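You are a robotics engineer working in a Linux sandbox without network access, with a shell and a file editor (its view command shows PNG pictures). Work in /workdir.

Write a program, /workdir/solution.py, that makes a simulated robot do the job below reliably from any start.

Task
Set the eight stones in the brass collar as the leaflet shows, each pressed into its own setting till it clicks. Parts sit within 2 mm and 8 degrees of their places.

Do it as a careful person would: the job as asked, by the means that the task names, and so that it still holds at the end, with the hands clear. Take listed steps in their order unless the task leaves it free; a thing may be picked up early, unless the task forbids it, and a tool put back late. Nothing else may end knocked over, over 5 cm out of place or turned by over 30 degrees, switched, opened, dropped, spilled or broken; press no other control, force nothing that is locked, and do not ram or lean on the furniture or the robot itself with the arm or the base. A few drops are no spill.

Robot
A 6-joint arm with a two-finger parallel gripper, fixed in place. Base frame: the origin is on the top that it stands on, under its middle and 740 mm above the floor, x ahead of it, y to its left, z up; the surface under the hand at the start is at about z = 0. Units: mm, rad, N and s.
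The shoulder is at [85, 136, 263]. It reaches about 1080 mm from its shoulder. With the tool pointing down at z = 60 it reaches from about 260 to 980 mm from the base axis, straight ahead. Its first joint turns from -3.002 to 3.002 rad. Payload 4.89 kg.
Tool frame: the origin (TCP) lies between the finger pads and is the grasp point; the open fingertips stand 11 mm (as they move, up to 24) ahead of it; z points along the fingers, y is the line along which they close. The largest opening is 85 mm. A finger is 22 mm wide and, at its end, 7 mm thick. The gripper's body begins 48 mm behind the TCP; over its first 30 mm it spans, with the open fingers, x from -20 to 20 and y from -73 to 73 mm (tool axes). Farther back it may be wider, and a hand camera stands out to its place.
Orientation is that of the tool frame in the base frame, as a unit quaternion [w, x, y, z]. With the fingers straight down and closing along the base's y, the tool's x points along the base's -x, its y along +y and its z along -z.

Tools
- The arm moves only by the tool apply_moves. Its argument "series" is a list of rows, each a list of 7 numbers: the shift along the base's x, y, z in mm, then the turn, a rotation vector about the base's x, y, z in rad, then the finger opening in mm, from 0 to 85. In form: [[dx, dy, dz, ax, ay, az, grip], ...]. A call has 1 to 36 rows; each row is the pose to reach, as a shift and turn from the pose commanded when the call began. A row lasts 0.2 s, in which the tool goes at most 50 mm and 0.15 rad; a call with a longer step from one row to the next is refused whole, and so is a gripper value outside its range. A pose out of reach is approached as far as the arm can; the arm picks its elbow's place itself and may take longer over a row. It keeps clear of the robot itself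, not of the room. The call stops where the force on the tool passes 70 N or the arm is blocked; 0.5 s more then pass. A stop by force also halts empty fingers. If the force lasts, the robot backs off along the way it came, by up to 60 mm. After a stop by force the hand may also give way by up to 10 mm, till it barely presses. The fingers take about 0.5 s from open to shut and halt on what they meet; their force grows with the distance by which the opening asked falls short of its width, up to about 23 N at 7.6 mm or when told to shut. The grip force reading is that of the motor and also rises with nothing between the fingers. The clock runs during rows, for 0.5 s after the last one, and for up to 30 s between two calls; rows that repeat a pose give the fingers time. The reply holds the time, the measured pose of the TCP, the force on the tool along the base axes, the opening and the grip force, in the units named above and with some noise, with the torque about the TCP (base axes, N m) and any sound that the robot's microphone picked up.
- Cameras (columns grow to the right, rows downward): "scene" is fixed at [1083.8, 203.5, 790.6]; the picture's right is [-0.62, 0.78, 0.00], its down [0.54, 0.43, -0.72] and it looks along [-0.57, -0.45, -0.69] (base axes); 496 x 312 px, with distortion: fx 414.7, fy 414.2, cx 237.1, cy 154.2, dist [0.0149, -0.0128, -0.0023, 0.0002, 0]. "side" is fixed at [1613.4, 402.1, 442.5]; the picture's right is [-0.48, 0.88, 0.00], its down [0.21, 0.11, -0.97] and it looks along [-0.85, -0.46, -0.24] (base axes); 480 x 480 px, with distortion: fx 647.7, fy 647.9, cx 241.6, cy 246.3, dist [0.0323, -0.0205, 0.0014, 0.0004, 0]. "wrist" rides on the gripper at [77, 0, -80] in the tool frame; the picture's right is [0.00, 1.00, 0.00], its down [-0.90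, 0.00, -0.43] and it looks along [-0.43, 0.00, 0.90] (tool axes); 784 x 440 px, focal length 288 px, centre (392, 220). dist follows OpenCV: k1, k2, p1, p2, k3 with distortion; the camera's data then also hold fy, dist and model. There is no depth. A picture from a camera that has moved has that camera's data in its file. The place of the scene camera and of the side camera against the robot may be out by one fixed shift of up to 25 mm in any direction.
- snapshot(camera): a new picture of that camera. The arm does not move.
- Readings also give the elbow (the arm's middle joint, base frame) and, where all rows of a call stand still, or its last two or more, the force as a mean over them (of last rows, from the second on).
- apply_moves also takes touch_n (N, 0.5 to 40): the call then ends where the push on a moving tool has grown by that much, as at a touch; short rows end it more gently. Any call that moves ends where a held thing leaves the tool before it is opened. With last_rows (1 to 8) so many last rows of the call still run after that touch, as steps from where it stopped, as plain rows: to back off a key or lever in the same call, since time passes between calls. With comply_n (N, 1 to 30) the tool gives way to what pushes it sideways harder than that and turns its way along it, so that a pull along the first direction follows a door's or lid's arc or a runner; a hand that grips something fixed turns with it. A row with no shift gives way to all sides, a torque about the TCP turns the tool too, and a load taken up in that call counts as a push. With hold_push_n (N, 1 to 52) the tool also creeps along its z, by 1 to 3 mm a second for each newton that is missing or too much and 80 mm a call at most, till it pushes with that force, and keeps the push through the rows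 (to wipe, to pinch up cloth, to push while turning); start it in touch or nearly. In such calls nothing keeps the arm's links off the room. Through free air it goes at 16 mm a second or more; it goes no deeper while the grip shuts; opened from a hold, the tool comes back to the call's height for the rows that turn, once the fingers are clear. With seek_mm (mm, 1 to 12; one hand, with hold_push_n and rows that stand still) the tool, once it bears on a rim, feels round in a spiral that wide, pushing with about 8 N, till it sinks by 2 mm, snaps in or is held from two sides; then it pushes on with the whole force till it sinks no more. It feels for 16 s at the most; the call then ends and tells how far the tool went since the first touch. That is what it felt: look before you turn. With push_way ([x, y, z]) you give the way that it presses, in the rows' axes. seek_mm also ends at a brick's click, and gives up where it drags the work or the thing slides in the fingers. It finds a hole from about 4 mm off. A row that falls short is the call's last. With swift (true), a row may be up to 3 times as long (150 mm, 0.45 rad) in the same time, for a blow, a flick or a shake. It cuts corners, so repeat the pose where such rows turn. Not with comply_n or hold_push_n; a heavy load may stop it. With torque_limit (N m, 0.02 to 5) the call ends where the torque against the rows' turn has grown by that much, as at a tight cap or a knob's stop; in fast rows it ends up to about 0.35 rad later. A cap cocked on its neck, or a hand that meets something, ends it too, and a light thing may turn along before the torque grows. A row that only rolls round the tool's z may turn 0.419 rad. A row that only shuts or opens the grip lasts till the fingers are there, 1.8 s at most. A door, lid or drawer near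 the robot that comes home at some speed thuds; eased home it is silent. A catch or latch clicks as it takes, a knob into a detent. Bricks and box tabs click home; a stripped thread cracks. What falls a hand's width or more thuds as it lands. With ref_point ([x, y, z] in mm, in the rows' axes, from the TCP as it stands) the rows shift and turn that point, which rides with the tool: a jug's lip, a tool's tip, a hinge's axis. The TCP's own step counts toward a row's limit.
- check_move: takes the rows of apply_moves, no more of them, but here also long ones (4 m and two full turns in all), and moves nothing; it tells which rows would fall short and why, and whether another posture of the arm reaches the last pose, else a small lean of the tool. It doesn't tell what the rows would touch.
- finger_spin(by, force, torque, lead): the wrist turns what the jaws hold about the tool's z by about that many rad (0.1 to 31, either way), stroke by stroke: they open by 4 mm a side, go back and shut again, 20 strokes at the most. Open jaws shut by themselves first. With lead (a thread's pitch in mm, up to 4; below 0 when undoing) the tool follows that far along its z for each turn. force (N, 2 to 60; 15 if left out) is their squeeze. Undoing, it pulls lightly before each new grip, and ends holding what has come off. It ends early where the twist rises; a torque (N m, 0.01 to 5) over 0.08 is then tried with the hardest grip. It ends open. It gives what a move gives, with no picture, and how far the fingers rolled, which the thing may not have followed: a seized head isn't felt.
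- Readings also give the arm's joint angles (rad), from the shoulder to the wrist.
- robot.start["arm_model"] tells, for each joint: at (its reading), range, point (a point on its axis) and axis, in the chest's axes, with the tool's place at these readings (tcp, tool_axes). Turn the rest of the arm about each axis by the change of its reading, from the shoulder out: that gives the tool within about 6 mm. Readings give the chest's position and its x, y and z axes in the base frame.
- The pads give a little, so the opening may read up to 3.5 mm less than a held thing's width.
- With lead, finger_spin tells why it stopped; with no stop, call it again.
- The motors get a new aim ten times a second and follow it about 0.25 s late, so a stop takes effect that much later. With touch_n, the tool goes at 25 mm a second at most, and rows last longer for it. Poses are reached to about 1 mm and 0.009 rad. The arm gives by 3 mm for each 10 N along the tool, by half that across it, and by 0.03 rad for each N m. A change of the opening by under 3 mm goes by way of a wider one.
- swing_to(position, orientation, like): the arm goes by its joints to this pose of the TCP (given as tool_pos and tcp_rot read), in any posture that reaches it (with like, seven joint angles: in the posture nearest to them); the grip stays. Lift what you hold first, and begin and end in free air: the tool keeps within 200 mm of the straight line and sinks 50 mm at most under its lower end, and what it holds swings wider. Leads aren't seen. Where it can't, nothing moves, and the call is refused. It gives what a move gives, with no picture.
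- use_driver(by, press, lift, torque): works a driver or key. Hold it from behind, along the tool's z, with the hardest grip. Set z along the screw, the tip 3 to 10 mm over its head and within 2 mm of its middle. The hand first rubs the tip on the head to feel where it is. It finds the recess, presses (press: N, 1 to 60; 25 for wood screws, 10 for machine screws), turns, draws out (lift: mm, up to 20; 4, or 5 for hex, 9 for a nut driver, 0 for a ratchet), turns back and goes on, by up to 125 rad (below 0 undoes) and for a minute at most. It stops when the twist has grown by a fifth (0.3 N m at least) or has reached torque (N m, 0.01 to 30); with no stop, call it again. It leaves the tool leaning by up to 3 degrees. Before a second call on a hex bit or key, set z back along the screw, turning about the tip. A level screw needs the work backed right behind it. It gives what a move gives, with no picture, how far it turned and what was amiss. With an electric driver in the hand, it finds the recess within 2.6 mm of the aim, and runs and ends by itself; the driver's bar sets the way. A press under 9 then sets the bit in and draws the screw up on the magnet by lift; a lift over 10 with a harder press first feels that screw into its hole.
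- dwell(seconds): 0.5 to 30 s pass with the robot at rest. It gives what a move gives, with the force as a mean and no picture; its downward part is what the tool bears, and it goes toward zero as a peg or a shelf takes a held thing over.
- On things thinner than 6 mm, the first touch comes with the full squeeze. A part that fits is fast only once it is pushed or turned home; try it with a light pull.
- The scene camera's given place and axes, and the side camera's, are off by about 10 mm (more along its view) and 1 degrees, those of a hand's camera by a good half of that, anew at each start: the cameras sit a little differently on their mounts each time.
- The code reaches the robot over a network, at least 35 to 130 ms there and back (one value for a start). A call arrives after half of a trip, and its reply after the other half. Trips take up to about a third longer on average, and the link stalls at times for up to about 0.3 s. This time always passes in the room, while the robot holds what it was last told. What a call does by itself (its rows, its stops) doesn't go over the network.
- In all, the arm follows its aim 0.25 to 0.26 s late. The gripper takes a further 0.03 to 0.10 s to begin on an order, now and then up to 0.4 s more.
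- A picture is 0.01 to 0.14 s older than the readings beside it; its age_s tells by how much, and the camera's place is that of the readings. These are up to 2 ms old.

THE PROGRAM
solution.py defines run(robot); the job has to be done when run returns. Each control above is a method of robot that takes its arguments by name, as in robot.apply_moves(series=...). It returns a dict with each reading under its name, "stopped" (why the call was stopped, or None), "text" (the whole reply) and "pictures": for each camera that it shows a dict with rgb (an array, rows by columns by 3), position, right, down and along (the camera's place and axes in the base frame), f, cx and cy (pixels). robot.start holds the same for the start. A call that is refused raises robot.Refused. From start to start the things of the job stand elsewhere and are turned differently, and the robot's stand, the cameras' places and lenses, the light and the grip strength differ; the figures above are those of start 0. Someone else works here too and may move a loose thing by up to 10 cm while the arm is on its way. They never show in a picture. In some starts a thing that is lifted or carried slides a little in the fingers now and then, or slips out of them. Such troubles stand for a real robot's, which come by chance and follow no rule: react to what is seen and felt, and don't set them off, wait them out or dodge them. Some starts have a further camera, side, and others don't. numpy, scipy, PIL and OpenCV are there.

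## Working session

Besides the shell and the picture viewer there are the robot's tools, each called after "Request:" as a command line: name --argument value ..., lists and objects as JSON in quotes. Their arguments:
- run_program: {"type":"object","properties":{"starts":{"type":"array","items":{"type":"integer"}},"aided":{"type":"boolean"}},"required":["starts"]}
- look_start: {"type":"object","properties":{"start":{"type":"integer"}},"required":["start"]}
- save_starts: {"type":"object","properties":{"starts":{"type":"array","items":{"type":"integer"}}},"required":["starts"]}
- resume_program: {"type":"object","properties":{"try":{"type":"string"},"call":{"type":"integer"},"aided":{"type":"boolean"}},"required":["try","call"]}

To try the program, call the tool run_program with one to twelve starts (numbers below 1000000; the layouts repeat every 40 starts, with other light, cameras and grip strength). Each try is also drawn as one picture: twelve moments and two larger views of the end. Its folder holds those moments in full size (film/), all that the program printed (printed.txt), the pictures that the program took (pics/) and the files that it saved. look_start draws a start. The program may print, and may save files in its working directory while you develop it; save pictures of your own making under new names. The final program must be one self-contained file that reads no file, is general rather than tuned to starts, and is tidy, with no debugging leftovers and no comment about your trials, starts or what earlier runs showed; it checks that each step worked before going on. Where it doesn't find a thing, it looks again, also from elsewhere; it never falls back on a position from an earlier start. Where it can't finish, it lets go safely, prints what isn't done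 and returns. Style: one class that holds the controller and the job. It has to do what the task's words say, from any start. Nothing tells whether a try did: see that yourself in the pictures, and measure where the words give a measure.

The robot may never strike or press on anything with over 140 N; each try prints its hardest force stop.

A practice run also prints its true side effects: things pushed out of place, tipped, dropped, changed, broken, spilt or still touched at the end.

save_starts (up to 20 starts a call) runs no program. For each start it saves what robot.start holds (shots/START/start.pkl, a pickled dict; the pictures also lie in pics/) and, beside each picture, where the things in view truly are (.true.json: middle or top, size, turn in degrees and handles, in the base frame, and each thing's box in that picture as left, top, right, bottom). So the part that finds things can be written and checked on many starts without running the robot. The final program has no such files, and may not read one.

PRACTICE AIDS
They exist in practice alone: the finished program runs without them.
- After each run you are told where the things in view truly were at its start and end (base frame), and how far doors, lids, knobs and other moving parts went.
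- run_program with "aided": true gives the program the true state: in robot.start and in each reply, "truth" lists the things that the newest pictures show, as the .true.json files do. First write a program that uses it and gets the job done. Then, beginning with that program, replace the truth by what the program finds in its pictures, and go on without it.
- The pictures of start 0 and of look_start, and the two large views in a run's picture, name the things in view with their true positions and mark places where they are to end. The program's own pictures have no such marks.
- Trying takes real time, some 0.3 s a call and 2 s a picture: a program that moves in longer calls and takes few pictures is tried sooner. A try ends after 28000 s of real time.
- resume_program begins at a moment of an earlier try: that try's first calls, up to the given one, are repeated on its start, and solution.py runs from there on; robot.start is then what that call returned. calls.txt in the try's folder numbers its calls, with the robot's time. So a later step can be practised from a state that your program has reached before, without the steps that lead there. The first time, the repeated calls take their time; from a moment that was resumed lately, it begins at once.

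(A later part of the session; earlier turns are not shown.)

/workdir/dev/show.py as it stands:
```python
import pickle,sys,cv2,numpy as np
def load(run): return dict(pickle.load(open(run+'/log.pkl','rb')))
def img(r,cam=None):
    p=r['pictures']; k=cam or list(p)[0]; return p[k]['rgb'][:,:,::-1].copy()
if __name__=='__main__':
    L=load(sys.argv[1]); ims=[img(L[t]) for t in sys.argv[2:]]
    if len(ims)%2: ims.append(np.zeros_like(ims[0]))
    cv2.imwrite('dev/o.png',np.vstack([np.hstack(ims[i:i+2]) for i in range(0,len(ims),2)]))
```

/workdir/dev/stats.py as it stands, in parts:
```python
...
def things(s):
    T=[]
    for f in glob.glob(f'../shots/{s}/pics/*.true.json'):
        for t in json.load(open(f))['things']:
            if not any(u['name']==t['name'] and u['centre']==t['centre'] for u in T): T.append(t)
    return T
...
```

Request:
resume_program --try "runs/009_start0" --call 74 --aided true

```text
start 0: the program ran to its end; ended at 101 s after 31 calls; force stops 0; side effects: none; picture: runs/010_start0/film.png
truly, at the start (base frame, mm): oval turquoise stone middle [658.0, -93.0, 7.0], turned -54.0 degrees; teardrop amber stone middle [182.0, -47.0, 7.0], turned 96.0 degrees; six-sided coral stone middle [316.0, -388.0, 7.0], turned -125.0 degrees; six-sided coral stone middle [580.0, -393.0, 7.0], turned 49.0 degrees; square lapis stone middle [886.0, -267.0, 7.0], turned 119.0 degrees; square lapis stone middle [254.0, -439.0, 7.0], turned -51.0 degrees; round jade stone middle [595.0, -191.0, 7.0], turned -114.0 degrees; round jade stone middle [257.0, -114.0, 11.0], turned -144.0 degrees; stone tray middle [228.0, -162.0, 5.0], turned 159.0 degrees; brass collar middle [450.0, -302.0, 17.0], turned 180.0 degrees
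truly, at the end (base frame, mm): oval turquoise stone middle [658.0, -93.0, 7.0], turned -54.0 degrees; teardrop amber stone middle [182.0, -47.0, 7.0], turned 96.0 degrees; six-sided coral stone middle [488.0, -268.0, 23.0], turned 60.0 degrees; square lapis stone middle [886.0, -267.0, 7.0], turned 119.0 degrees; square lapis stone middle [254.0, -439.0, 7.0], turned -51.0 degrees; round jade stone middle [595.0, -189.0, 7.0], turned -118.0 degrees; round jade stone middle [257.0, -114.0, 11.0], turned -144.0 degrees; brass collar middle [451.0, -302.0, 17.0], turned -180.0 degrees; stone tray middle [710.0, -290.0, 5.0], turned -180.0 degrees; stone tray middle [228.0, -162.0, 5.0], turned 159.0 degrees; leaflet middle [361.0, -603.0, 133.0], turned -175.0 degrees
 79.2 pos [488.2, -267.2, 51.8] cmd z 52.5 F [0.4, 0.6, -0.6] T [-0.01, -0.01, 0.01] op 23.7 22.8  
pull t 80.2 pos [488.2, -267.2, 51.7] cmd z 53.5 F [0.4, -0.5, 0.3] T [0.0, -0.02, 0.03] op 23.7 23.3  
pull t 81.1 pos [489.1, -267.9, 53.4] cmd z 54.5 F [0.6, 0.6, 0.1] T [0.02, 0.03, 0.02] op 23.7 22.9  
back t 83.3 pos [488.9, -267.6, 49.4] cmd z 48.0 F [-4.9, -0.2, 5.2] T [-0.05, 0.07, -0.04] op 23.7 23.0  
open t 85.1 pos [488.7, -267.6, 49.4] cmd z 48.0 F [-0.05, 0.06, -0.06] T [0.0, -0.01, -0.01] op 28.7 0.0  
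up t 86.1 pos [489.0, -268.0, 65.9] cmd z 66.5 F [-0.1, 1.0, -0.1] T [0.02, -0.01, 0.01] op 28.7 0.0  
shut t 87.7 pos [489.0, -268.0, 65.8] cmd z 66.5 F [-0.12, -0.29, -0.07] T [0.02, -0.02, 0.01] op 0.0 18.8  
above t 88.7 pos [488.6, -267.1, 55.9] cmd z 57.0 F [0.3, 0.0, -0.3] T [0.01, -0.03, 0.03] op 0.0 18.0  
press t 89.6 pos [489.0, -268.2, 55.0] cmd z 56.0 F [0.4, -0.1, -0.1] T [0.02, 0.01, 0.02] op 0.0 18.8  
press t 90.6 pos [489.2, -268.2, 54.2] cmd z 55.0 F [-0.4, -0.2, -0.6] T [0.02, -0.02, 0.05] op 0.0 18.7  snap
press t 91.6 pos [489.2, -268.2, 53.7] cmd z 54.0 F [0.4, -0.3, 1.9] T [0.0, 0.01, 0.03] op 0.0 18.2  
press t 92.6 pos [489.2, -268.2, 53.7] cmd z 53.0 F [-0.7, -0.1, 2.5] T [0.05, 0.06, -0.01] op 0.0 13.1  
press t 93.5 pos [489.2, -268.2, 53.7] cmd z 52.0 F [0.6, -0.4, 7.5] T [0.01, 0.06, 0.05] op 0.0 13.1  
press t 94.5 pos [489.2, -268.2, 53.7] cmd z 51.0 F [1.1, -0.5, 6.9] T [0.0, 0.04, 0.0] op 0.0 13.6  
press t 95.5 pos [489.2, -268.2, 53.7] cmd z 50.0 F [0.3, 0.1, 10.7] T [0.0, 0.09, 0.01] op 0.0 13.2  
press t 96.5 pos [489.2, -268.2, 53.7] cmd z 49.0 F [-0.4, 0.7, 12.9] T [0.02, 0.02, 0.01] op 0.0 13.0  
press t 97.5 pos [489.2, -268.0, 53.4] cmd z 48.0 F [-2.2, 0.5, 15.9] T [0.05, 0.08, 0.0] op 0.0 13.7  
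press t 98.4 pos [489.2, -268.0, 53.4] cmd z 47.0 F [-1.9, 2.3, 19.5] T [0.03, 0.1, -0.02] op 0.0 12.9  
press t 99.4 pos [489.2, -268.0, 53.4] cmd z 46.0 F [-2.2, 2.9, 21.1] T [0.09, 0.13, -0.02] op 0.0 12.9  
press t 100.4 pos [489.2, -268.0, 53.4] cmd z 45.0 F [-2.9, 2.6, 24.2] T [0.05, 0.14, -0.03] op 0.0 13.2  
up t 101.4 pos [487.5, -266.4, 65.1] cmd z 66.5 F [-0.3, 0.1, 0.7] T [0.02, -0.03, 0.02] op 0.0 18.3  
[{'name': 'six-sided coral stone', 'centre': [316.0, -388.0, 7.0], 'size': [28.0, 24.0, 13.0], 'yaw': -125.0, 'tilt': 0, 'foot_top_z': [0.0, 13.0]}, {'name': 'six-sided coral stone', 'centre': [488.0, -268.0, 23.0], 'size': [28.0, 24.0, 13.0], 'yaw': 60.0, 'tilt': 0, 'foot_top_z': [17.0, 30.0]}]
```

```bash
cd /workdir; cat runs/010_start0/printed.txt | head -22| cut -c1-200
```

```text
start t 68.4 pos [488.3, -268.0, 46.5] cmd z 46.5 F [-0.6, -0.3, 1.8] T [-0.11, 0.07, 0.0] op 24.0 22.9  snap
open t 69.8 pos [488.4, -268.1, 45.7] cmd z 46.5 F [0.0, 0.07, 0.44] T [0.04, -0.01, -0.03] op 28.8 0.0  
up t 70.8 pos [486.5, -267.5, 60.9] cmd z 61.5 F [-0.7, 0.0, 0.0] T [0.0, 0.0, -0.02] op 28.8 0.1  
down t 71.7 pos [487.7, -266.7, 46.8] cmd z 46.5 F [1.3, 0.2, 0.2] T [-0.02, -0.01, 0.02] op 28.8 0.2  
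shut t 73.3 pos [487.6, -267.0, 47.0] cmd z 46.5 F [-0.52, -1.48, 0.77] T [-0.1, 0.02, 0.01] op 23.7 22.8  
pull t 74.3 pos [487.6, -267.0, 47.0] cmd z 47.5 F [-0.2, -1.7, 0.6] T [-0.06, 0.06, 0.0] op 23.7 22.8  
pull t 75.3 pos [488.3, -267.0, 46.8] cmd z 48.5 F [-1.0, 0.1, 0.1] T [-0.01, 0.0, 0.0] op 23.7 22.5  pop
pull t 76.2 pos [488.4, -267.2, 48.0] cmd z 49.5 F [0.5, -0.4, 0.4] T [0.0, 0.02, -0.03] op 23.7 22.4  
pull t 77.2 pos [488.3, -267.3, 49.0] cmd z 50.5 F [0.1, 0.2, -0.7] T [0.01, 0.0, -0.01] op 23.7 22.8  
pull t 78.2 pos [488.3, -267.2, 50.1] cmd z 51.5 F [-1.3, 0.4, -0.2] T [0.01, 0.0, -0.02] op 23.7 22.5  
pull t 79.2 pos [488.2, -267.2, 51.8] cmd z 52.5 F [0.4, 0.6, -0.6] T [-0.01, -0.01, 0.01] op 23.7 22.8  
pull t 80.2 pos [488.2, -267.2, 51.7] cmd z 53.5 F [0.4, -0.5, 0.3] T [0.0, -0.02, 0.03] op 23.7 23.3  
pull t 81.1 pos [489.1, -267.9, 53.4] cmd z 54.5 F [0.6, 0.6, 0.1] T [0.02, 0.03, 0.02] op 23.7 22.9  
back t 83.3 pos [488.9, -267.6, 49.4] cmd z 48.0 F [-4.9, -0.2, 5.2] T [-0.05, 0.07, -0.04] op 23.7 23.0  
open t 85.1 pos [488.7, -267.6, 49.4] cmd z 48.0 F [-0.05, 0.06, -0.06] T [0.0, -0.01, -0.01] op 28.7 0.0  
up t 86.1 pos [489.0, -268.0, 65.9] cmd z 66.5 F [-0.1, 1.0, -0.1] T [0.02, -0.01, 0.01] op 28.7 0.0  
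shut t 87.7 pos [489.0, -268.0, 65.8] cmd z 66.5 F [-0.12, -0.29, -0.07] T [0.02, -0.02, 0.01] op 0.0 18.8  
above t 88.7 pos [488.6, -267.1, 55.9] cmd z 57.0 F [0.3, 0.0, -0.3] T [0.01, -0.03, 0.03] op 0.0 18.0  
press t 89.6 pos [489.0, -268.2, 55.0] cmd z 56.0 F [0.4, -0.1, -0.1] T [0.02, 0.01, 0.02] op 0.0 18.8  
press t 90.6 pos [489.2, -268.2, 54.2] cmd z 55.0 F [-0.4, -0.2, -0.6] T [0.02, -0.02, 0.05] op 0.0 18.7  snap
press t 91.6 pos [489.2, -268.2, 53.7] cmd z 54.0 F [0.4, -0.3, 1.9] T [0.0, 0.01, 0.03] op 0.0 18.2  
press t 92.6 pos [489.2, -268.2, 53.7] cmd z 53.0 F [-0.7, -0.1, 2.5] T [0.05, 0.06, -0.01] op 0.0 13.1  
```

View /workdir/dev/m0.png

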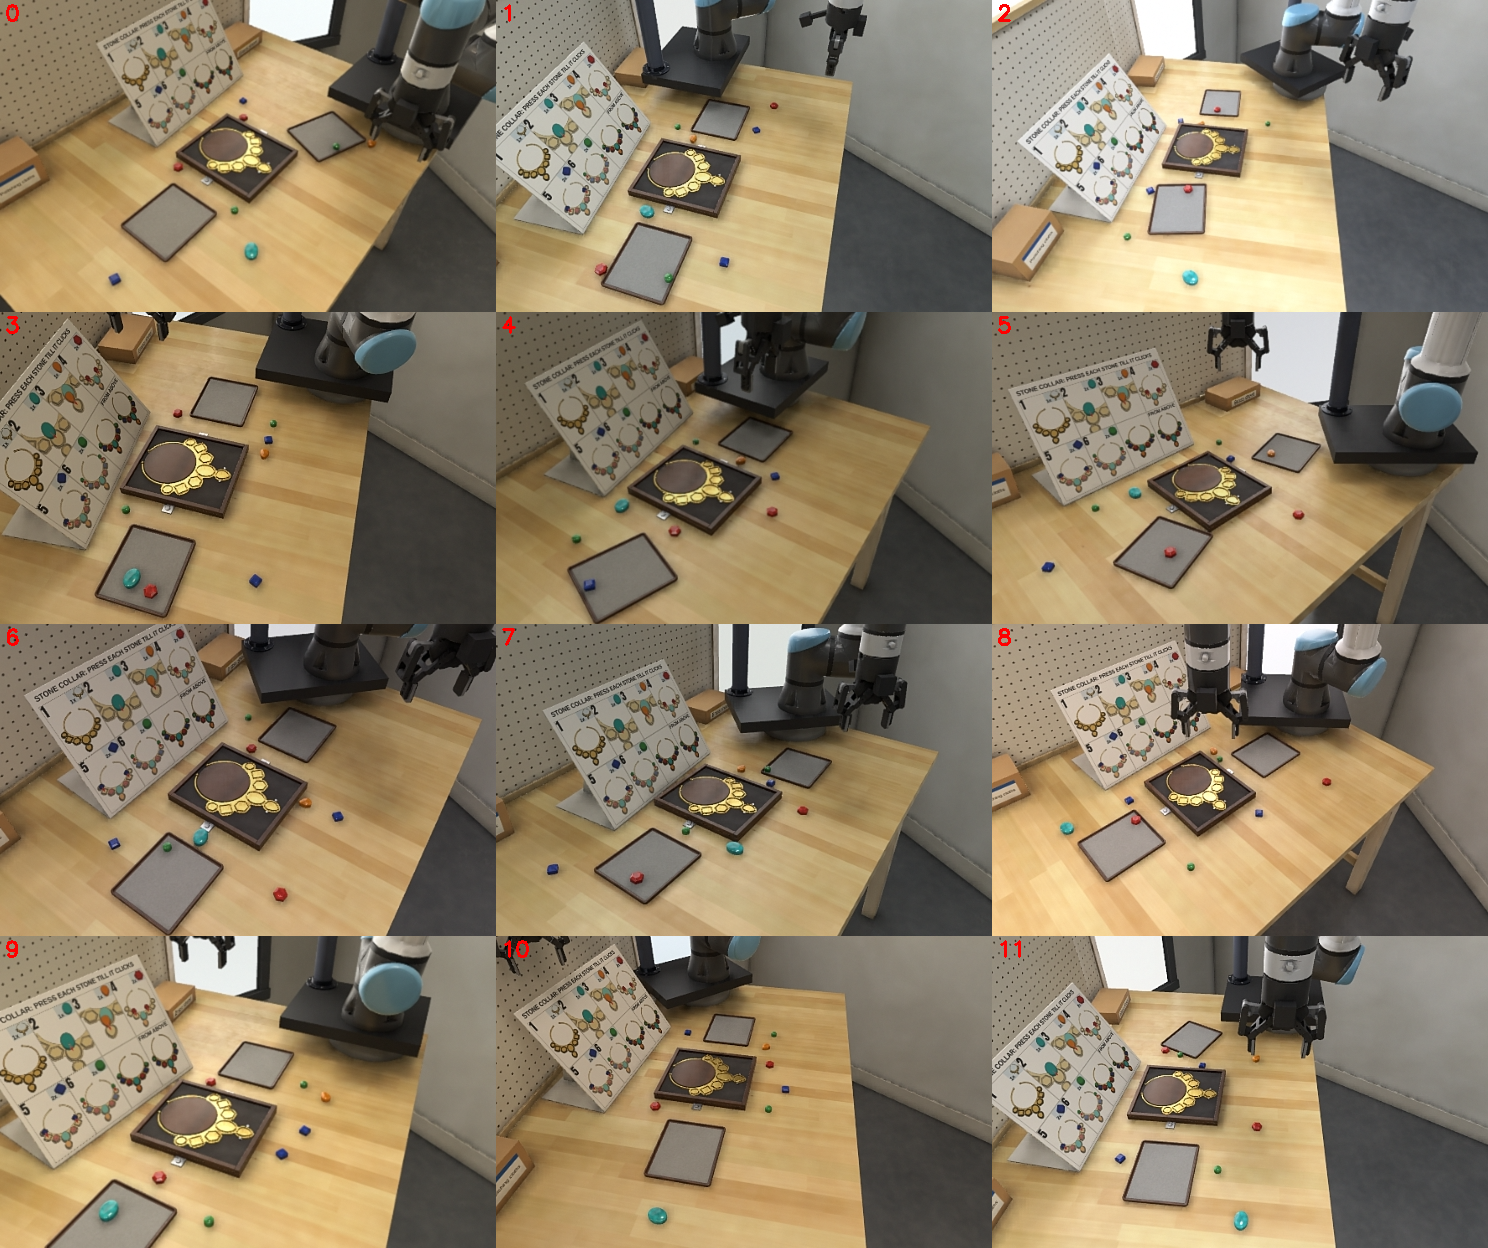

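```bash
cd /workdir/dev; cat mont.py; python stats.py; cat geo.py | head -60
```

```text
import pickle,json,numpy as np,cv2
for part in range(4):
    ims=[]
    for s in range(part*12,min(40,part*12+12)):
        d=pickle.load(open(f'shots/{s}/start.pkl','rb'))
        im=d['pictures']['scene']['rgb'][:,:,::-1].copy()
        im=cv2.resize(im,(496,312))
        cv2.putText(im,str(s),(5,20),0,0.7,(0,0,255),2)
        ims.append(im)
    while len(ims)%3: ims.append(np.zeros_like(ims[0]))
    cv2.imwrite(f'dev/m{part}.png',np.vstack([np.hstack(ims[i:i+3]) for i in range(0,len(ims),3)]))
for s in range(40):
    d=pickle.load(open(f'shots/{s}/start.pkl','rb'))
    t=json.load(open(f'shots/{s}/pics/000_scene.true.json'))['things']
    print(s,d['tool_pos'],d['tcp_rot'],[k for k in ('scene','side','wrist') if k in d['pictures']],d['pictures']['scene']['rgb'].shape,d['pictures']['wrist']['rgb'].shape,d['pictures']['wrist']['f'],'dist' in d['pictures']['wrist'],d['pictures']['scene']['position'],d['chest position'])
    print('    ',' '.join(f"{x['name'].replace(' stone','').split()[-1][:6]}({x['centre'][0]:.0f},{x['centre'][1]:.0f},{x['centre'][2]:.0f},{x['yaw']:.0f},{x['tilt']})" for x in t))
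0 180.0 base [-450.  302.] 131 868 
1 no collar 280 812
2 no collar 252 870
3 180.0 base [-450.  302.] 229 748  leaf [  59. -242.] 5.0
4 90.0 base [-500.  -98.] 358 841 
5 135.0 base [-500.  252.] 366 930  leaf [  93. -295.] 1.0
6 135.0 base [-500.  -47.] 252 731 
7 135.0 base [-500.  -47.] 266 856 
8 135.0 base [-500.  -47.] 276 808 
9 180.0 base [-500.  252.] 242 774  leaf [   8. -266.] -11.0
10 no collar 246 892
11 180.0 base [-450.  302.] 221 762 
12 no collar 311 871
13 180.0 base [-500.  252.] 148 721  leaf [ -36. -273.] -2.0
14 90.0 base [-500. -148.] 294 883  leaf [  68. -251.] 5.0
15 135.0 base [-500.  -98.] 348 781  leaf [ -86. -305.] -3.0
16 no collar 292 825
17 no collar 308 882
18 90.0 base [-500.  -98.] 286 835 
19 no collar 274 833
20 180.0 base [-450.  302.] 219 879  leaf [ -66. -306.] -4.0
21 135.0 base [-500.  -98.] 273 857 
22 -90.0 base [-500.  252.] 254 804  leaf [   6. -276.] -6.0
23 180.0 base [-500.  252.] 347 801 
24 no collar 325 856
25 90.0 base [-500. -148.] 299 883  leaf [  49. -285.] 3.0
26 135.0 base [-500. -148.] 255 759 
27 135.0 base [-500.  -47.] 255 659 
28 no collar 345 909
29 no collar 261 927
30 135.0 base [-500. -148.] 239 652 
31 180.0 base [-500.  152.] 127 737 
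32 no collar 371 894
33 90.0 base [-450. -148.] 301 862 
34 180.0 base [-450.  302.] 218 846  leaf [  25. -271.] 12.0
35 135.0 base [-500. -148.] 247 810  leaf [  35. -319.] 0.0
36 180.0 base [-450.  302.] 244 891 
37 90.0 base [-500. -147.] 337 873  leaf [  98. -300.] -3.0
38 no collar 349 777
39 no collar 272 740
{'oval turquoise stone': ([30.0, 40.0, 13.0], [0.0, 13.0]), 'teardrop amber stone': ([22.0, 28.0, 13.0], [0.0, 13.0]), 'six-sided coral stone': ([28.0, 24.0, 13.0], [4.0, 17.0]), 'square lapis stone': ([25.0, 25.0, 13.0], [0.0, 13.0]), 'round jade stone': ([18.0, 18.0, 13.0], [0.0, 13.0]), 'stone tray': ([170.0, 150.0, 9.0], [0.0, 9.0]), 'brass collar': ([179.0, 217.0, 7.0], [13.0, 21.0]), 'leaflet': ([420.0, 193.0, 265.0], [0.0, 265.0]), 'pack of brass sheet': ([180.0, 110.0, 50.0], [0.0, 50.0]), 'pack of polishing cloths': ([140.0, 100.0, 90.0], [0.0, 90.0])}
import sys,pickle,numpy as np,cv2
from scipy.spatial.transform import Rotation as Rot
from scipy.optimize import least_squares
from scipy import ndimage as ndi
from base import *
from show import load,img
class View:
    def __init__(s,pic,cal=None):
        s.rgb=pic['rgb']; s.p0=np.array(pic['position'],float)
        R=np.array([pic['right'],pic['down'],pic['along']],float).T
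        u,_,vt=np.linalg.svd(R); s.R0=u@vt
        s.f0=pic['f']; s.c=np.array([pic['cx'],pic['cy']]); s.set(np.zeros(7) if cal is None else cal)
    def set(s,cal):
        s.p=s.p0+s.R0@cal[:3]; s.R=s.R0@Rot.from_rotvec(cal[3:6]).as_matrix(); s.f=s.f0*(1+(cal[6] if len(cal)>6 else 0))
    def proj(s,P):
        q=(np.asarray(P,float)-s.p)@s.R
        return q[...,:2]/q[...,2:3]*s.f+s.c
    def back(s,uv,z):
        uv=np.asarray(uv,float)
        d=np.concatenate([(uv-s.c)/s.f,np.ones(uv.shape[:-1]+(1,))],-1)@s.R.T
        return s.p+d*((z-s.p[2])/d[...,2])[...,None]
    def rect(s,x0,x1,y0,y1,z,res,interp=cv2.INTER_CUBIC):
        X,Y=np.meshgrid(np.arange(x0,x1,res),np.arange(y1,y0,-res))
        uv=s.proj(np.stack([X,Y,np.full_like(X,z,dtype=float)],-1)).astype(np.float32)
        return cv2.remap(s.rgb,uv[...,0],uv[...,1],interp)
```

```bash
cd /workdir/dev; python -c "
import pickle,cv2,numpy as np
ims=[]
for s in range(40):
    d=pickle.load(open(f'../shots/{s}/start.pkl','rb'))
    print(s,d['tool_pos'],d['tcp_rot'],'side' in d['pictures'],d['joint angles'],d['pictures']['wrist']['rgb'].shape, d['pictures']['scene']['rgb'].shape)
    if 'side' in d['pictures'] and s in (0,2,4,10,12,14,16,19,20,29,31,32,25,26) and len(ims)<8:
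        im=d['pictures']['side']['rgb'][:,:,::-1].copy(); cv2.putText(im,str(s),(5,20),0,0.7,(0,0,255),2); ims.append(cv2.resize(im,(400,400)))
while len(ims)%4: ims.append(np.zeros_like(ims[0]))
cv2.imwrite('o.png',np.vstack([np.hstack(ims[i:i+4]) for i in range(0,len(ims),4)]))
"
```

```text
0 [427.3, 67.5, 250.1] [0.0, 0.0, 1.0, 0.0] True [-0.185, -0.23, 0.0, 2.292, 2.061, 1.571, -0.185] (440, 784, 3) (312, 496, 3)
1 [462.9, -244.2, 268.2] [0.0, 0.0, 1.0, 0.0] True [-0.833, 0.005, 0.0, 2.035, 2.04, 1.571, -0.833] (440, 784, 3) (312, 496, 3)
2 [328.9, 454.6, 346.9] [-0.001, 0.0, 1.0, 0.0] True [0.78, 0.073, 0.0, 1.749, 1.822, 1.571, 0.78] (440, 784, 3) (312, 496, 3)
3 [390.2, -388.1, 331.0] [0.0, -0.001, 1.0, 0.0] True [-1.131, 0.038, 0.0, 1.827, 1.868, 1.571, -1.133] (440, 784, 3) (312, 496, 3)
4 [223.3, -431.0, 303.3] [0.0, 0.0, 1.0, 0.0] True [-1.504, -0.058, 0.0, 1.998, 1.941, 1.571, -1.504] (440, 784, 3) (312, 496, 3)
5 [50.6, -457.8, 286.7] [0.0, 0.0, 1.0, 0.0] True [-1.888, -0.049, 0.0, 2.037, 1.988, 1.571, -1.888] (440, 784, 3) (312, 496, 3)
6 [501.2, -16.8, 326.5] [0.0, -0.001, 1.0, 0.0] True [-0.347, -0.127, 0.0, 1.998, 1.873, 1.571, -0.347] (440, 784, 3) (312, 496, 3)
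7 [501.5, -25.1, 246.2] [0.0, 0.0, 1.0, 0.0] True [-0.365, -0.037, 0.0, 2.143, 2.105, 1.571, -0.365] (440, 784, 3) (312, 496, 3)
8 [532.8, -264.7, 326.6] [0.0, 0.0, 1.0, 0.0] True [-0.761, 0.119, 0.0, 1.752, 1.871, 1.571, -0.761] (440, 784, 3) (312, 496, 3)
9 [276.7, -363.0, 274.4] [0.0, 0.0, 1.0, 0.0] True [-1.354, -0.126, 0.0, 2.14, 2.014, 1.571, -1.354] (440, 784, 3) (312, 496, 3)
10 [273.7, -547.1, 340.7] [0.0, 0.0, 1.0, 0.0] True [-1.429, 0.218, 0.0, 1.599, 1.817, 1.571, -1.429] (440, 784, 3) (312, 496, 3)
11 [640.1, -47.0, 333.0] [0.0, 0.0, 1.0, 0.0] True [-0.312, 0.209, 0.0, 1.63, 1.84, 1.571, -0.312] (440, 784, 3) (312, 496, 3)
12 [-227.3, -741.8, 435.8] [0.0, 0.0, 1.0, 0.0] True [-2.11, 0.829, 0.0, 0.408, 1.239, 1.571, -2.11] (440, 784, 3) (312, 496, 3)
13 [514.0, -200.5, 298.4] [0.0, 0.0, 1.0, 0.0] True [-0.689, 0.035, 0.0, 1.922, 1.957, 1.571, -0.689] (440, 784, 3) (312, 496, 3)
14 [141.6, -488.3, 265.9] [0.0, 0.0, 1.0, 0.0] True [-1.679, 0.066, 0.0, 1.979, 2.046, 1.571, -1.679] (440, 784, 3) (312, 496, 3)
15 [452.6, -201.4, 276.9] [0.0, -0.001, 1.0, -0.001] True [-0.782, -0.08, 0.0, 2.093, 2.012, 1.573, -0.784] (440, 784, 3) (312, 496, 3)
16 [93.2, -376.8, 349.6] [0.0, 0.0, 1.0, 0.0] True [-1.845, -0.312, 0.0, 2.079, 1.765, 1.571, -1.845] (440, 784, 3) (312, 496, 3)
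17 [445.1, 84.5, 311.9] [0.0, 0.0, 1.0, 0.0] True [-0.131, -0.243, 0.0, 2.128, 1.887, 1.571, -0.131] (440, 784, 3) (312, 496, 3)
18 [210.8, -597.5, 319.4] [0.0, 0.0, 1.0, 0.0] True [-1.543, 0.298, 0.0, 1.552, 1.85, 1.571, -1.543] (440, 784, 3) (312, 496, 3)
19 [170.3, -525.1, 349.6] [0.0, 0.0, 1.0, 0.0] True [-1.616, 0.093, 0.0, 1.723, 1.813, 1.571, -1.616] (440, 784, 3) (312, 496, 3)
20 [247.1, -527.9, 327.1] [0.0, 0.0, 1.0, 0.0] True [-1.471, 0.161, 0.0, 1.702, 1.864, 1.571, -1.471] (440, 784, 3) (312, 496, 3)
21 [601.9, -230.9, 354.0] [0.0, -0.001, 1.0, 0.0] True [-0.632, 0.213, 0.0, 1.569, 1.782, 1.571, -0.634] (440, 784, 3) (312, 496, 3)
22 [321.1, 414.1, 270.9] [0.0, -0.001, 1.0, 0.0] True [0.73, 0.047, 0.0, 1.986, 2.033, 1.571, 0.73] (440, 784, 3) (312, 496, 3)
23 [467.1, 52.5, 345.8] [0.0, 0.0, 1.0, 0.0] True [-0.204, -0.222, 0.0, 2.025, 1.801, 1.571, -0.204] (440, 784, 3) (312, 496, 3)
24 [304.7, 495.2, 316.1] [0.0, 0.0, 1.0, 0.0] True [0.867, 0.152, 0.0, 1.744, 1.895, 1.571, 0.867] (440, 784, 3) (312, 496, 3)
25 [172.8, -438.8, 303.7] [0.0, 0.0, 1.0, 0.0] True [-1.62, -0.079, 0.0, 2.016, 1.939, 1.571, -1.62] (440, 784, 3) (312, 496, 3)
26 [464.4, 121.9, 268.3] [0.0, 0.0, 1.0, 0.0] True [-0.031, -0.119, 0.0, 2.152, 2.033, 1.571, -0.031] (440, 784, 3) (312, 496, 3)
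27 [489.0, -265.4, 324.6] [0.0, 0.0, 1.0, 0.0] True [-0.824, 0.031, 0.0, 1.854, 1.885, 1.571, -0.824] (440, 784, 3) (312, 496, 3)
28 [575.8, -259.6, 339.6] [0.0, 0.0, 1.0, -0.001] True [-0.7, 0.194, 0.0, 1.63, 1.826, 1.571, -0.7] (440, 784, 3) (312, 496, 3)
29 [-196.3, -750.8, 435.6] [0.0, 0.0, 1.0, 0.0] True [-2.07, 0.817, 0.0, 0.431, 1.25, 1.571, -2.07] (440, 784, 3) (312, 496, 3)
30 [523.6, -74.5, 298.1] [0.0, 0.0, 1.0, 0.0] True [-0.449, -0.031, 0.0, 1.988, 1.957, 1.571, -0.45] (440, 784, 3) (312, 496, 3)
31 [472.6, -36.1, 324.9] [0.0, -0.001, 1.0, -0.001] True [-0.415, -0.199, 0.0, 2.061, 1.864, 1.571, -0.417] (440, 784, 3) (312, 496, 3)
32 [-187.0, -752.9, 289.2] [0.0, 0.0, 1.0, 0.0] True [-2.058, 0.754, 0.0, 0.922, 1.677, 1.571, -2.058] (440, 784, 3) (312, 496, 3)
33 [235.4, -370.8, 337.5] [0.0, 0.0, 1.0, 0.0] True [-1.463, -0.216, 0.0, 2.042, 1.824, 1.571, -1.463] (440, 784, 3) (312, 496, 3)
34 [548.5, -342.4, 251.2] [0.0, 0.0, 1.0, 0.0] True [-0.838, 0.311, 0.0, 1.721, 2.032, 1.571, -0.838] (440, 784, 3) (312, 496, 3)
35 [454.1, -405.9, 294.9] [0.0, -0.001, 1.0, 0.0] True [-1.04, 0.201, 0.0, 1.744, 1.944, 1.571, -1.04] (440, 784, 3) (312, 496, 3)
36 [598.6, -10.9, 326.9] [0.0, 0.0, 1.0, 0.0] True [-0.271, 0.112, 0.0, 1.761, 1.873, 1.571, -0.272] (440, 784, 3) (312, 496, 3)
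37 [-41.6, -558.9, 307.6] [0.0, 0.0, 1.0, 0.0] True [-1.988, 0.195, 0.0, 1.714, 1.908, 1.571, -1.988] (440, 784, 3) (312, 496, 3)
38 [457.3, -94.6, 327.5] [0.0, 0.0, 1.0, 0.0] True [-0.569, -0.215, 0.0, 2.066, 1.852, 1.571, -0.569] (440, 784, 3) (312, 496, 3)
39 [164.3, -440.0, 341.3] [0.0, 0.0, 1.0, 0.0] True [-1.639, -0.11, 0.0, 1.944, 1.834, 1.571, -1.639] (440, 784, 3) (312, 496, 3)
```

View /workdir/dev/o.png

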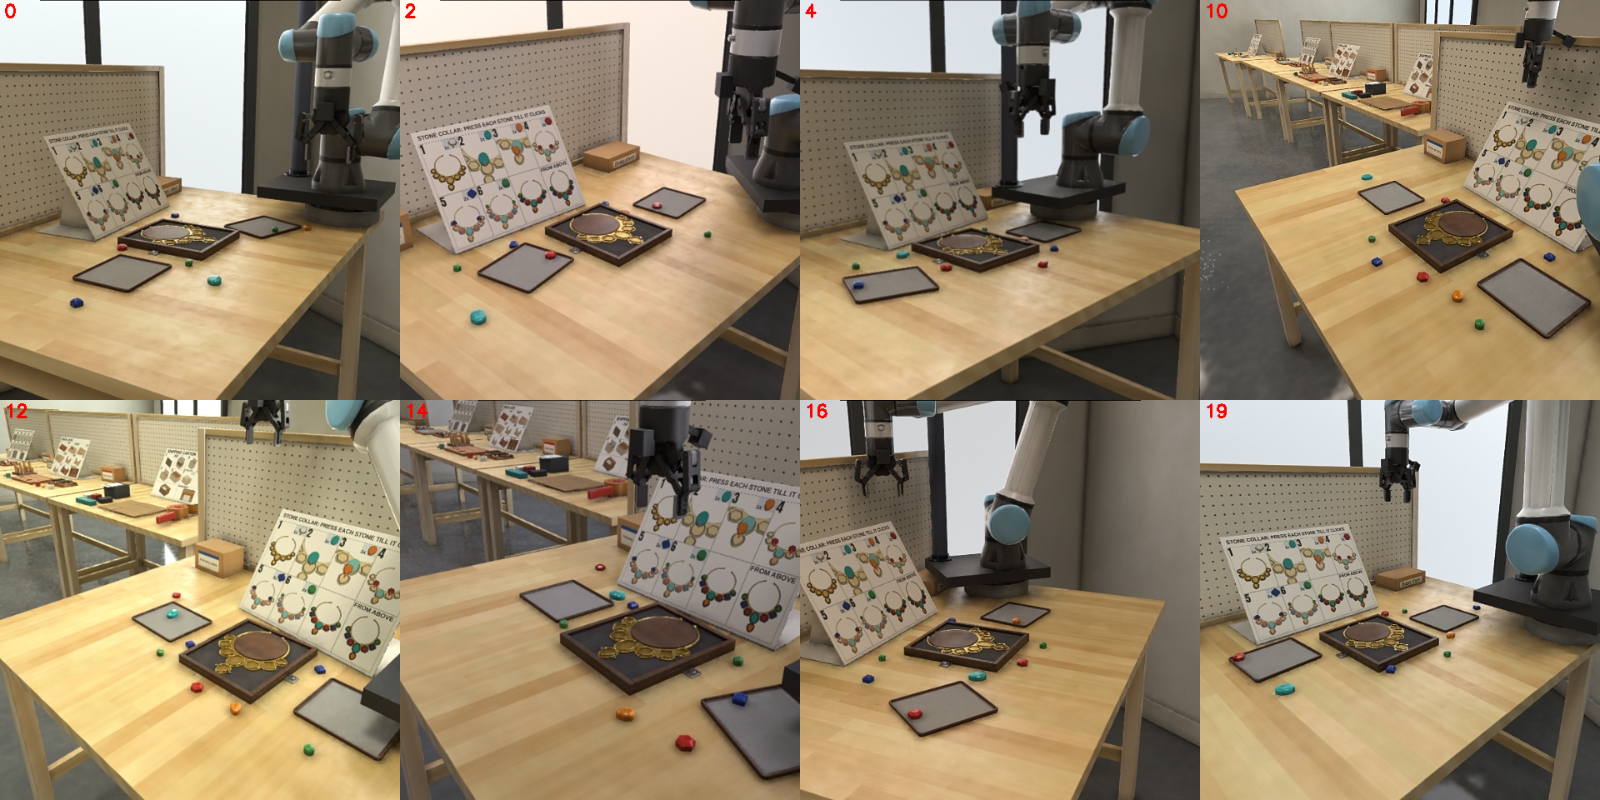

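```bash
cd /workdir/dev; cat > st2.py <<'EOF'
from stats import *
L=[]
for s in range(40):
    T=things(s); st=[t for t in T if t['name'].endswith('stone')]
    print(s,len(st),[ (t['centre'][:2],t['yaw']) for t in T if 'collar' in t['name']],len([t for t in T if 'tray' in t['name']]),[(t['name'][:8],t['centre'],t['tilt']) for t in st if t['tilt'] or t['foot_top_z'][0] not in (0,4)])
    for t in st: L.append((round(np.hypot(t['centre'][0]-60,t['centre'][1])),s,t['name'],t['centre'],t['yaw']))
L.sort()
for l in L[:22]+L[-8:]: print(l)
EOF
python st2.py; python - <<'EOF'
import sys; sys.path.insert(0,'/workdir/dev')
from show import *
L=load('/workdir/runs/005_start0'); print(list(L))
ims=[img(L[t]) for t in L if t.startswith('stand')]
cv2.imwrite('/workdir/dev/o.png',np.vstack(ims))
EOF
```

```text
0 8 [([450.0, -302.0], 180.0)] 1 []
1 8 [] 1 []
2 8 [] 0 []
3 8 [([450.0, -302.0], 180.0)] 1 []
4 8 [([98.0, -500.0], 90.0)] 1 []
5 8 [([175.0, -532.0], 135.0)] 1 []
6 8 [([387.0, -320.0], 135.0)] 1 []
7 8 [([387.0, -320.0], 135.0)] 1 []
8 8 [([387.0, -320.0], 135.0)] 1 []
9 8 [([500.0, -252.0], 180.0)] 1 []
10 8 [] 0 []
11 8 [([450.0, -302.0], 180.0)] 1 []
12 8 [] 0 []
13 8 [([500.0, -252.0], 180.0)] 2 []
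14 8 [([148.0, -500.0], 90.0)] 2 []
15 8 [([423.0, -284.0], 135.0)] 2 []
16 8 [] 0 []
17 8 [] 0 []
18 8 [([98.0, -500.0], 90.0)] 1 []
19 8 [] 1 []
20 8 [([450.0, -302.0], 180.0)] 1 []
21 8 [([423.0, -284.0], 135.0)] 1 []
22 8 [([252.0, 500.0], -90.0)] 1 []
23 8 [([500.0, -252.0], 180.0)] 0 []
24 8 [] 0 []
25 8 [([148.0, -500.0], 90.0)] 2 []
26 8 [([458.0, -249.0], 135.0)] 1 []
27 8 [([387.0, -320.0], 135.0)] 2 []
28 8 [] 0 []
29 8 [] 0 []
30 8 [([458.0, -249.0], 135.0)] 1 [('square l', [551.0, -349.0, 9.0], 13)]
31 8 [([500.0, -152.0], 180.0)] 1 []
32 8 [] 1 []
33 8 [([148.0, -450.0], 90.0)] 1 []
34 8 [([450.0, -302.0], 180.0)] 1 []
35 8 [([458.0, -249.0], 135.0)] 1 []
36 8 [([450.0, -302.0], 180.0)] 1 []
37 8 [([147.0, -500.0], 90.0)] 1 []
38 8 [] 1 []
39 8 [] 1 []
(127, 31, 'square lapis stone', [182.0, -36.0, 7.0], 84.0)
(131, 0, 'teardrop amber stone', [182.0, -47.0, 7.0], 96.0)
(148, 13, 'square lapis stone', [176.0, -92.0, 7.0], 155.0)
(186, 31, 'round jade stone', [229.0, -77.0, 7.0], -75.0)
(218, 34, 'teardrop amber stone', [208.0, -160.0, 7.0], -126.0)
(219, 20, 'teardrop amber stone', [223.0, -147.0, 7.0], -63.0)
(221, 11, 'teardrop amber stone', [263.0, -87.0, 7.0], -128.0)
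(228, 0, 'round jade stone', [257.0, -114.0, 11.0], -144.0)
(229, 3, 'round jade stone', [241.0, -140.0, 7.0], -91.0)
(239, 30, 'square lapis stone', [284.0, -84.0, 11.0], 163.0)
(242, 9, 'round jade stone', [279.0, -102.0, 7.0], -67.0)
(244, 36, 'round jade stone', [289.0, -83.0, 7.0], -141.0)
(246, 10, 'square lapis stone', [222.0, -185.0, 7.0], 87.0)
(247, 35, 'teardrop amber stone', [281.0, -111.0, 11.0], -171.0)
(248, 9, 'teardrop amber stone', [304.0, -43.0, 7.0], -52.0)
(252, 2, 'round jade stone', [281.0, 121.0, 7.0], -65.0)
(252, 6, 'round jade stone', [125.0, -243.0, 7.0], -137.0)
(254, 22, 'round jade stone', [157.0, 235.0, 7.0], -35.0)
(255, 26, 'round jade stone', [264.0, -153.0, 11.0], 167.0)
(255, 27, 'teardrop amber stone', [313.0, -34.0, 7.0], -154.0)
(261, 29, 'round jade stone', [140.0, -248.0, 11.0], 29.0)
(266, 7, 'round jade stone', [271.0, -162.0, 11.0], 171.0)
(883, 14, 'six-sided coral stone', [-19.0, -879.0, 7.0], -37.0)
(883, 25, 'oval turquoise stone', [50.0, -883.0, 7.0], 41.0)
(891, 36, 'oval turquoise stone', [878.0, -352.0, 7.0], 61.0)
(892, 10, 'oval turquoise stone', [761.0, -551.0, 7.0], 123.0)
(894, 32, 'square lapis stone', [114.0, -892.0, 7.0], 95.0)
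(909, 28, 'six-sided coral stone', [250.0, -889.0, 7.0], 46.0)
(927, 29, 'six-sided coral stone', [187.0, -918.0, 7.0], 92.0)
(930, 5, 'square lapis stone', [450.0, -844.0, 7.0], 126.0)
['leaf1', 'leaf2', 'leaf3', 'top0', 'top1', 'top2', 'top3', 'top4', 'top5', 'r0', 'r90', 'turq0', 'turq1', 'stand0', 'stand1', 'sc', 'si']
```

View /workdir/dev/o.png

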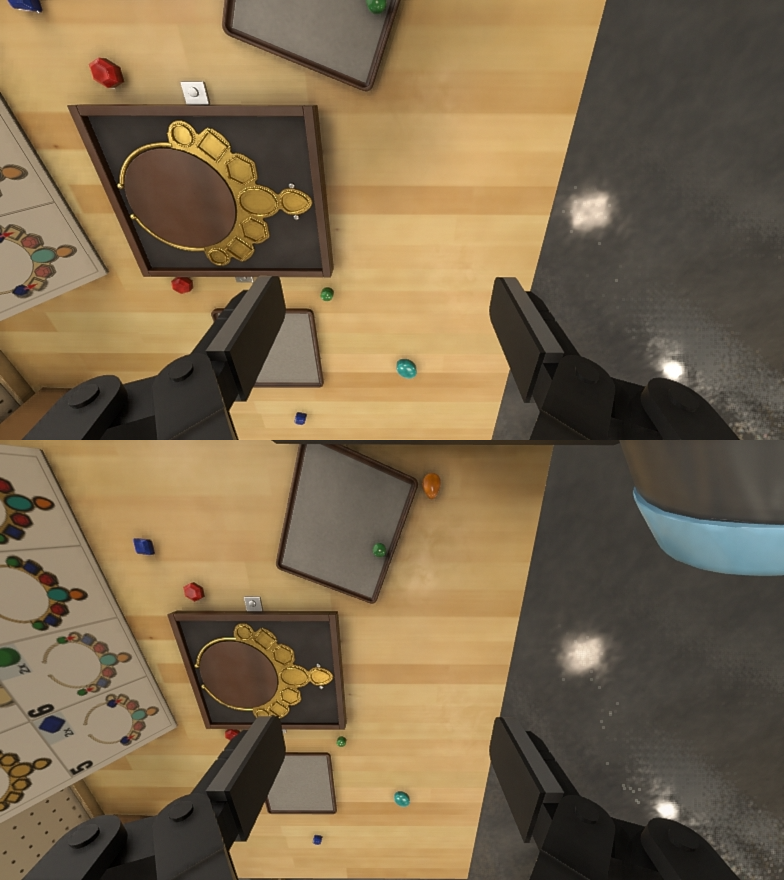

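```bash
cd /workdir/dev; cat > col1.py <<'EOF'
import pickle,json,numpy as np,cv2
W=900
img=np.full((W,W*2,3),255,np.uint8)
COL={'turquoise':(200,200,0),'amber':(0,140,255),'coral':(0,0,220),'lapis':(200,0,0),'jade':(0,160,0)}
def ch(rgb):
    l=np.log(rgb.astype(np.float32)+8); return np.stack([l[...,0]-l[...,1],l[...,2]-l[...,1]],-1)
def px(c): return (np.c_[W/2+c[:,0]*220,W/2-c[:,1]*220]).astype(int).clip(0,W-1)
for k,cam in enumerate(['wrist','scene']):
  H=np.zeros((W,W)); pts={n:[] for n in COL}
  for s in range(40):
    d=pickle.load(open(f'../shots/{s}/start.pkl','rb')); rgb=d['pictures'][cam]['rgb']; c=ch(cv2.GaussianBlur(rgb,(0,0),0.8))
    T=json.load(open(f'../shots/{s}/pics/000_{cam}.true.json'))['things']
    bg=np.ones(rgb.shape[:2],bool)
    for t in T:
        if 'box' in t and (t['name'].endswith('stone') or t['name']=='leaflet'):
            l,u,r,b=t['box']; bg[max(u-3,0):b+4,max(l-3,0):r+4]=0
            if t['name']!='leaflet' and r-l>4:
                w,h=r-l,b-u
                pts[t['name'].split()[1]].append(np.median(c[u+h//3:b-h//3+1,l+w//3:r-w//3+1].reshape(-1,2),0))
    p=px(c[bg]); np.add.at(H,(p[:,1],p[:,0]),1)
  v=(255-np.clip(np.log1p(H)*25,0,200)).astype(np.uint8); im=np.dstack([v]*3)
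  for a in np.arange(-2,2.1,.5):
      q=int(W/2+a*220); cv2.line(im,(q,0),(q,W),(230,200,200) if a else (0,0,0)); cv2.line(im,(0,q),(W,q),(230,200,200) if a else (0,0,0))
  for n in COL:
      for p in px(np.array(pts[n])): cv2.circle(im,tuple(int(v) for v in p),3,COL[n],-1)
      print(cam,n,len(pts[n]),np.median(pts[n],0).round(2),np.percentile(pts[n],[10,90],axis=0).round(2).T.tolist())
  img[:,k*W:(k+1)*W]=im
cv2.imwrite('o.png',img)
EOF
python col1.py
```

```text
wrist turquoise 33 [-0.81 -0.03] [[-0.94, -0.63], [-0.11, 0.02]]
wrist amber 23 [ 0.48 -0.78] [[0.4, 0.53], [-0.99, -0.63]]
wrist coral 58 [ 1.05 -0.14] [[0.86, 1.19], [-0.23, -0.07]]
wrist lapis 56 [-0.17  0.62] [[-0.28, -0.08], [0.46, 0.74]]
wrist jade 57 [-0.46 -0.52] [[-0.53, -0.39], [-0.59, -0.42]]
scene turquoise 40 [-0.72 -0.04] [[-0.87, -0.64], [-0.08, 0.01]]
scene amber 40 [ 0.46 -0.79] [[0.4, 0.51], [-1.01, -0.66]]
scene coral 80 [ 0.95 -0.17] [[0.75, 1.1], [-0.3, -0.08]]
scene lapis 80 [-0.1  0.5] [[-0.19, 0.01], [0.33, 0.65]]
scene jade 80 [-0.37 -0.56] [[-0.48, -0.23], [-0.67, -0.45]]
```

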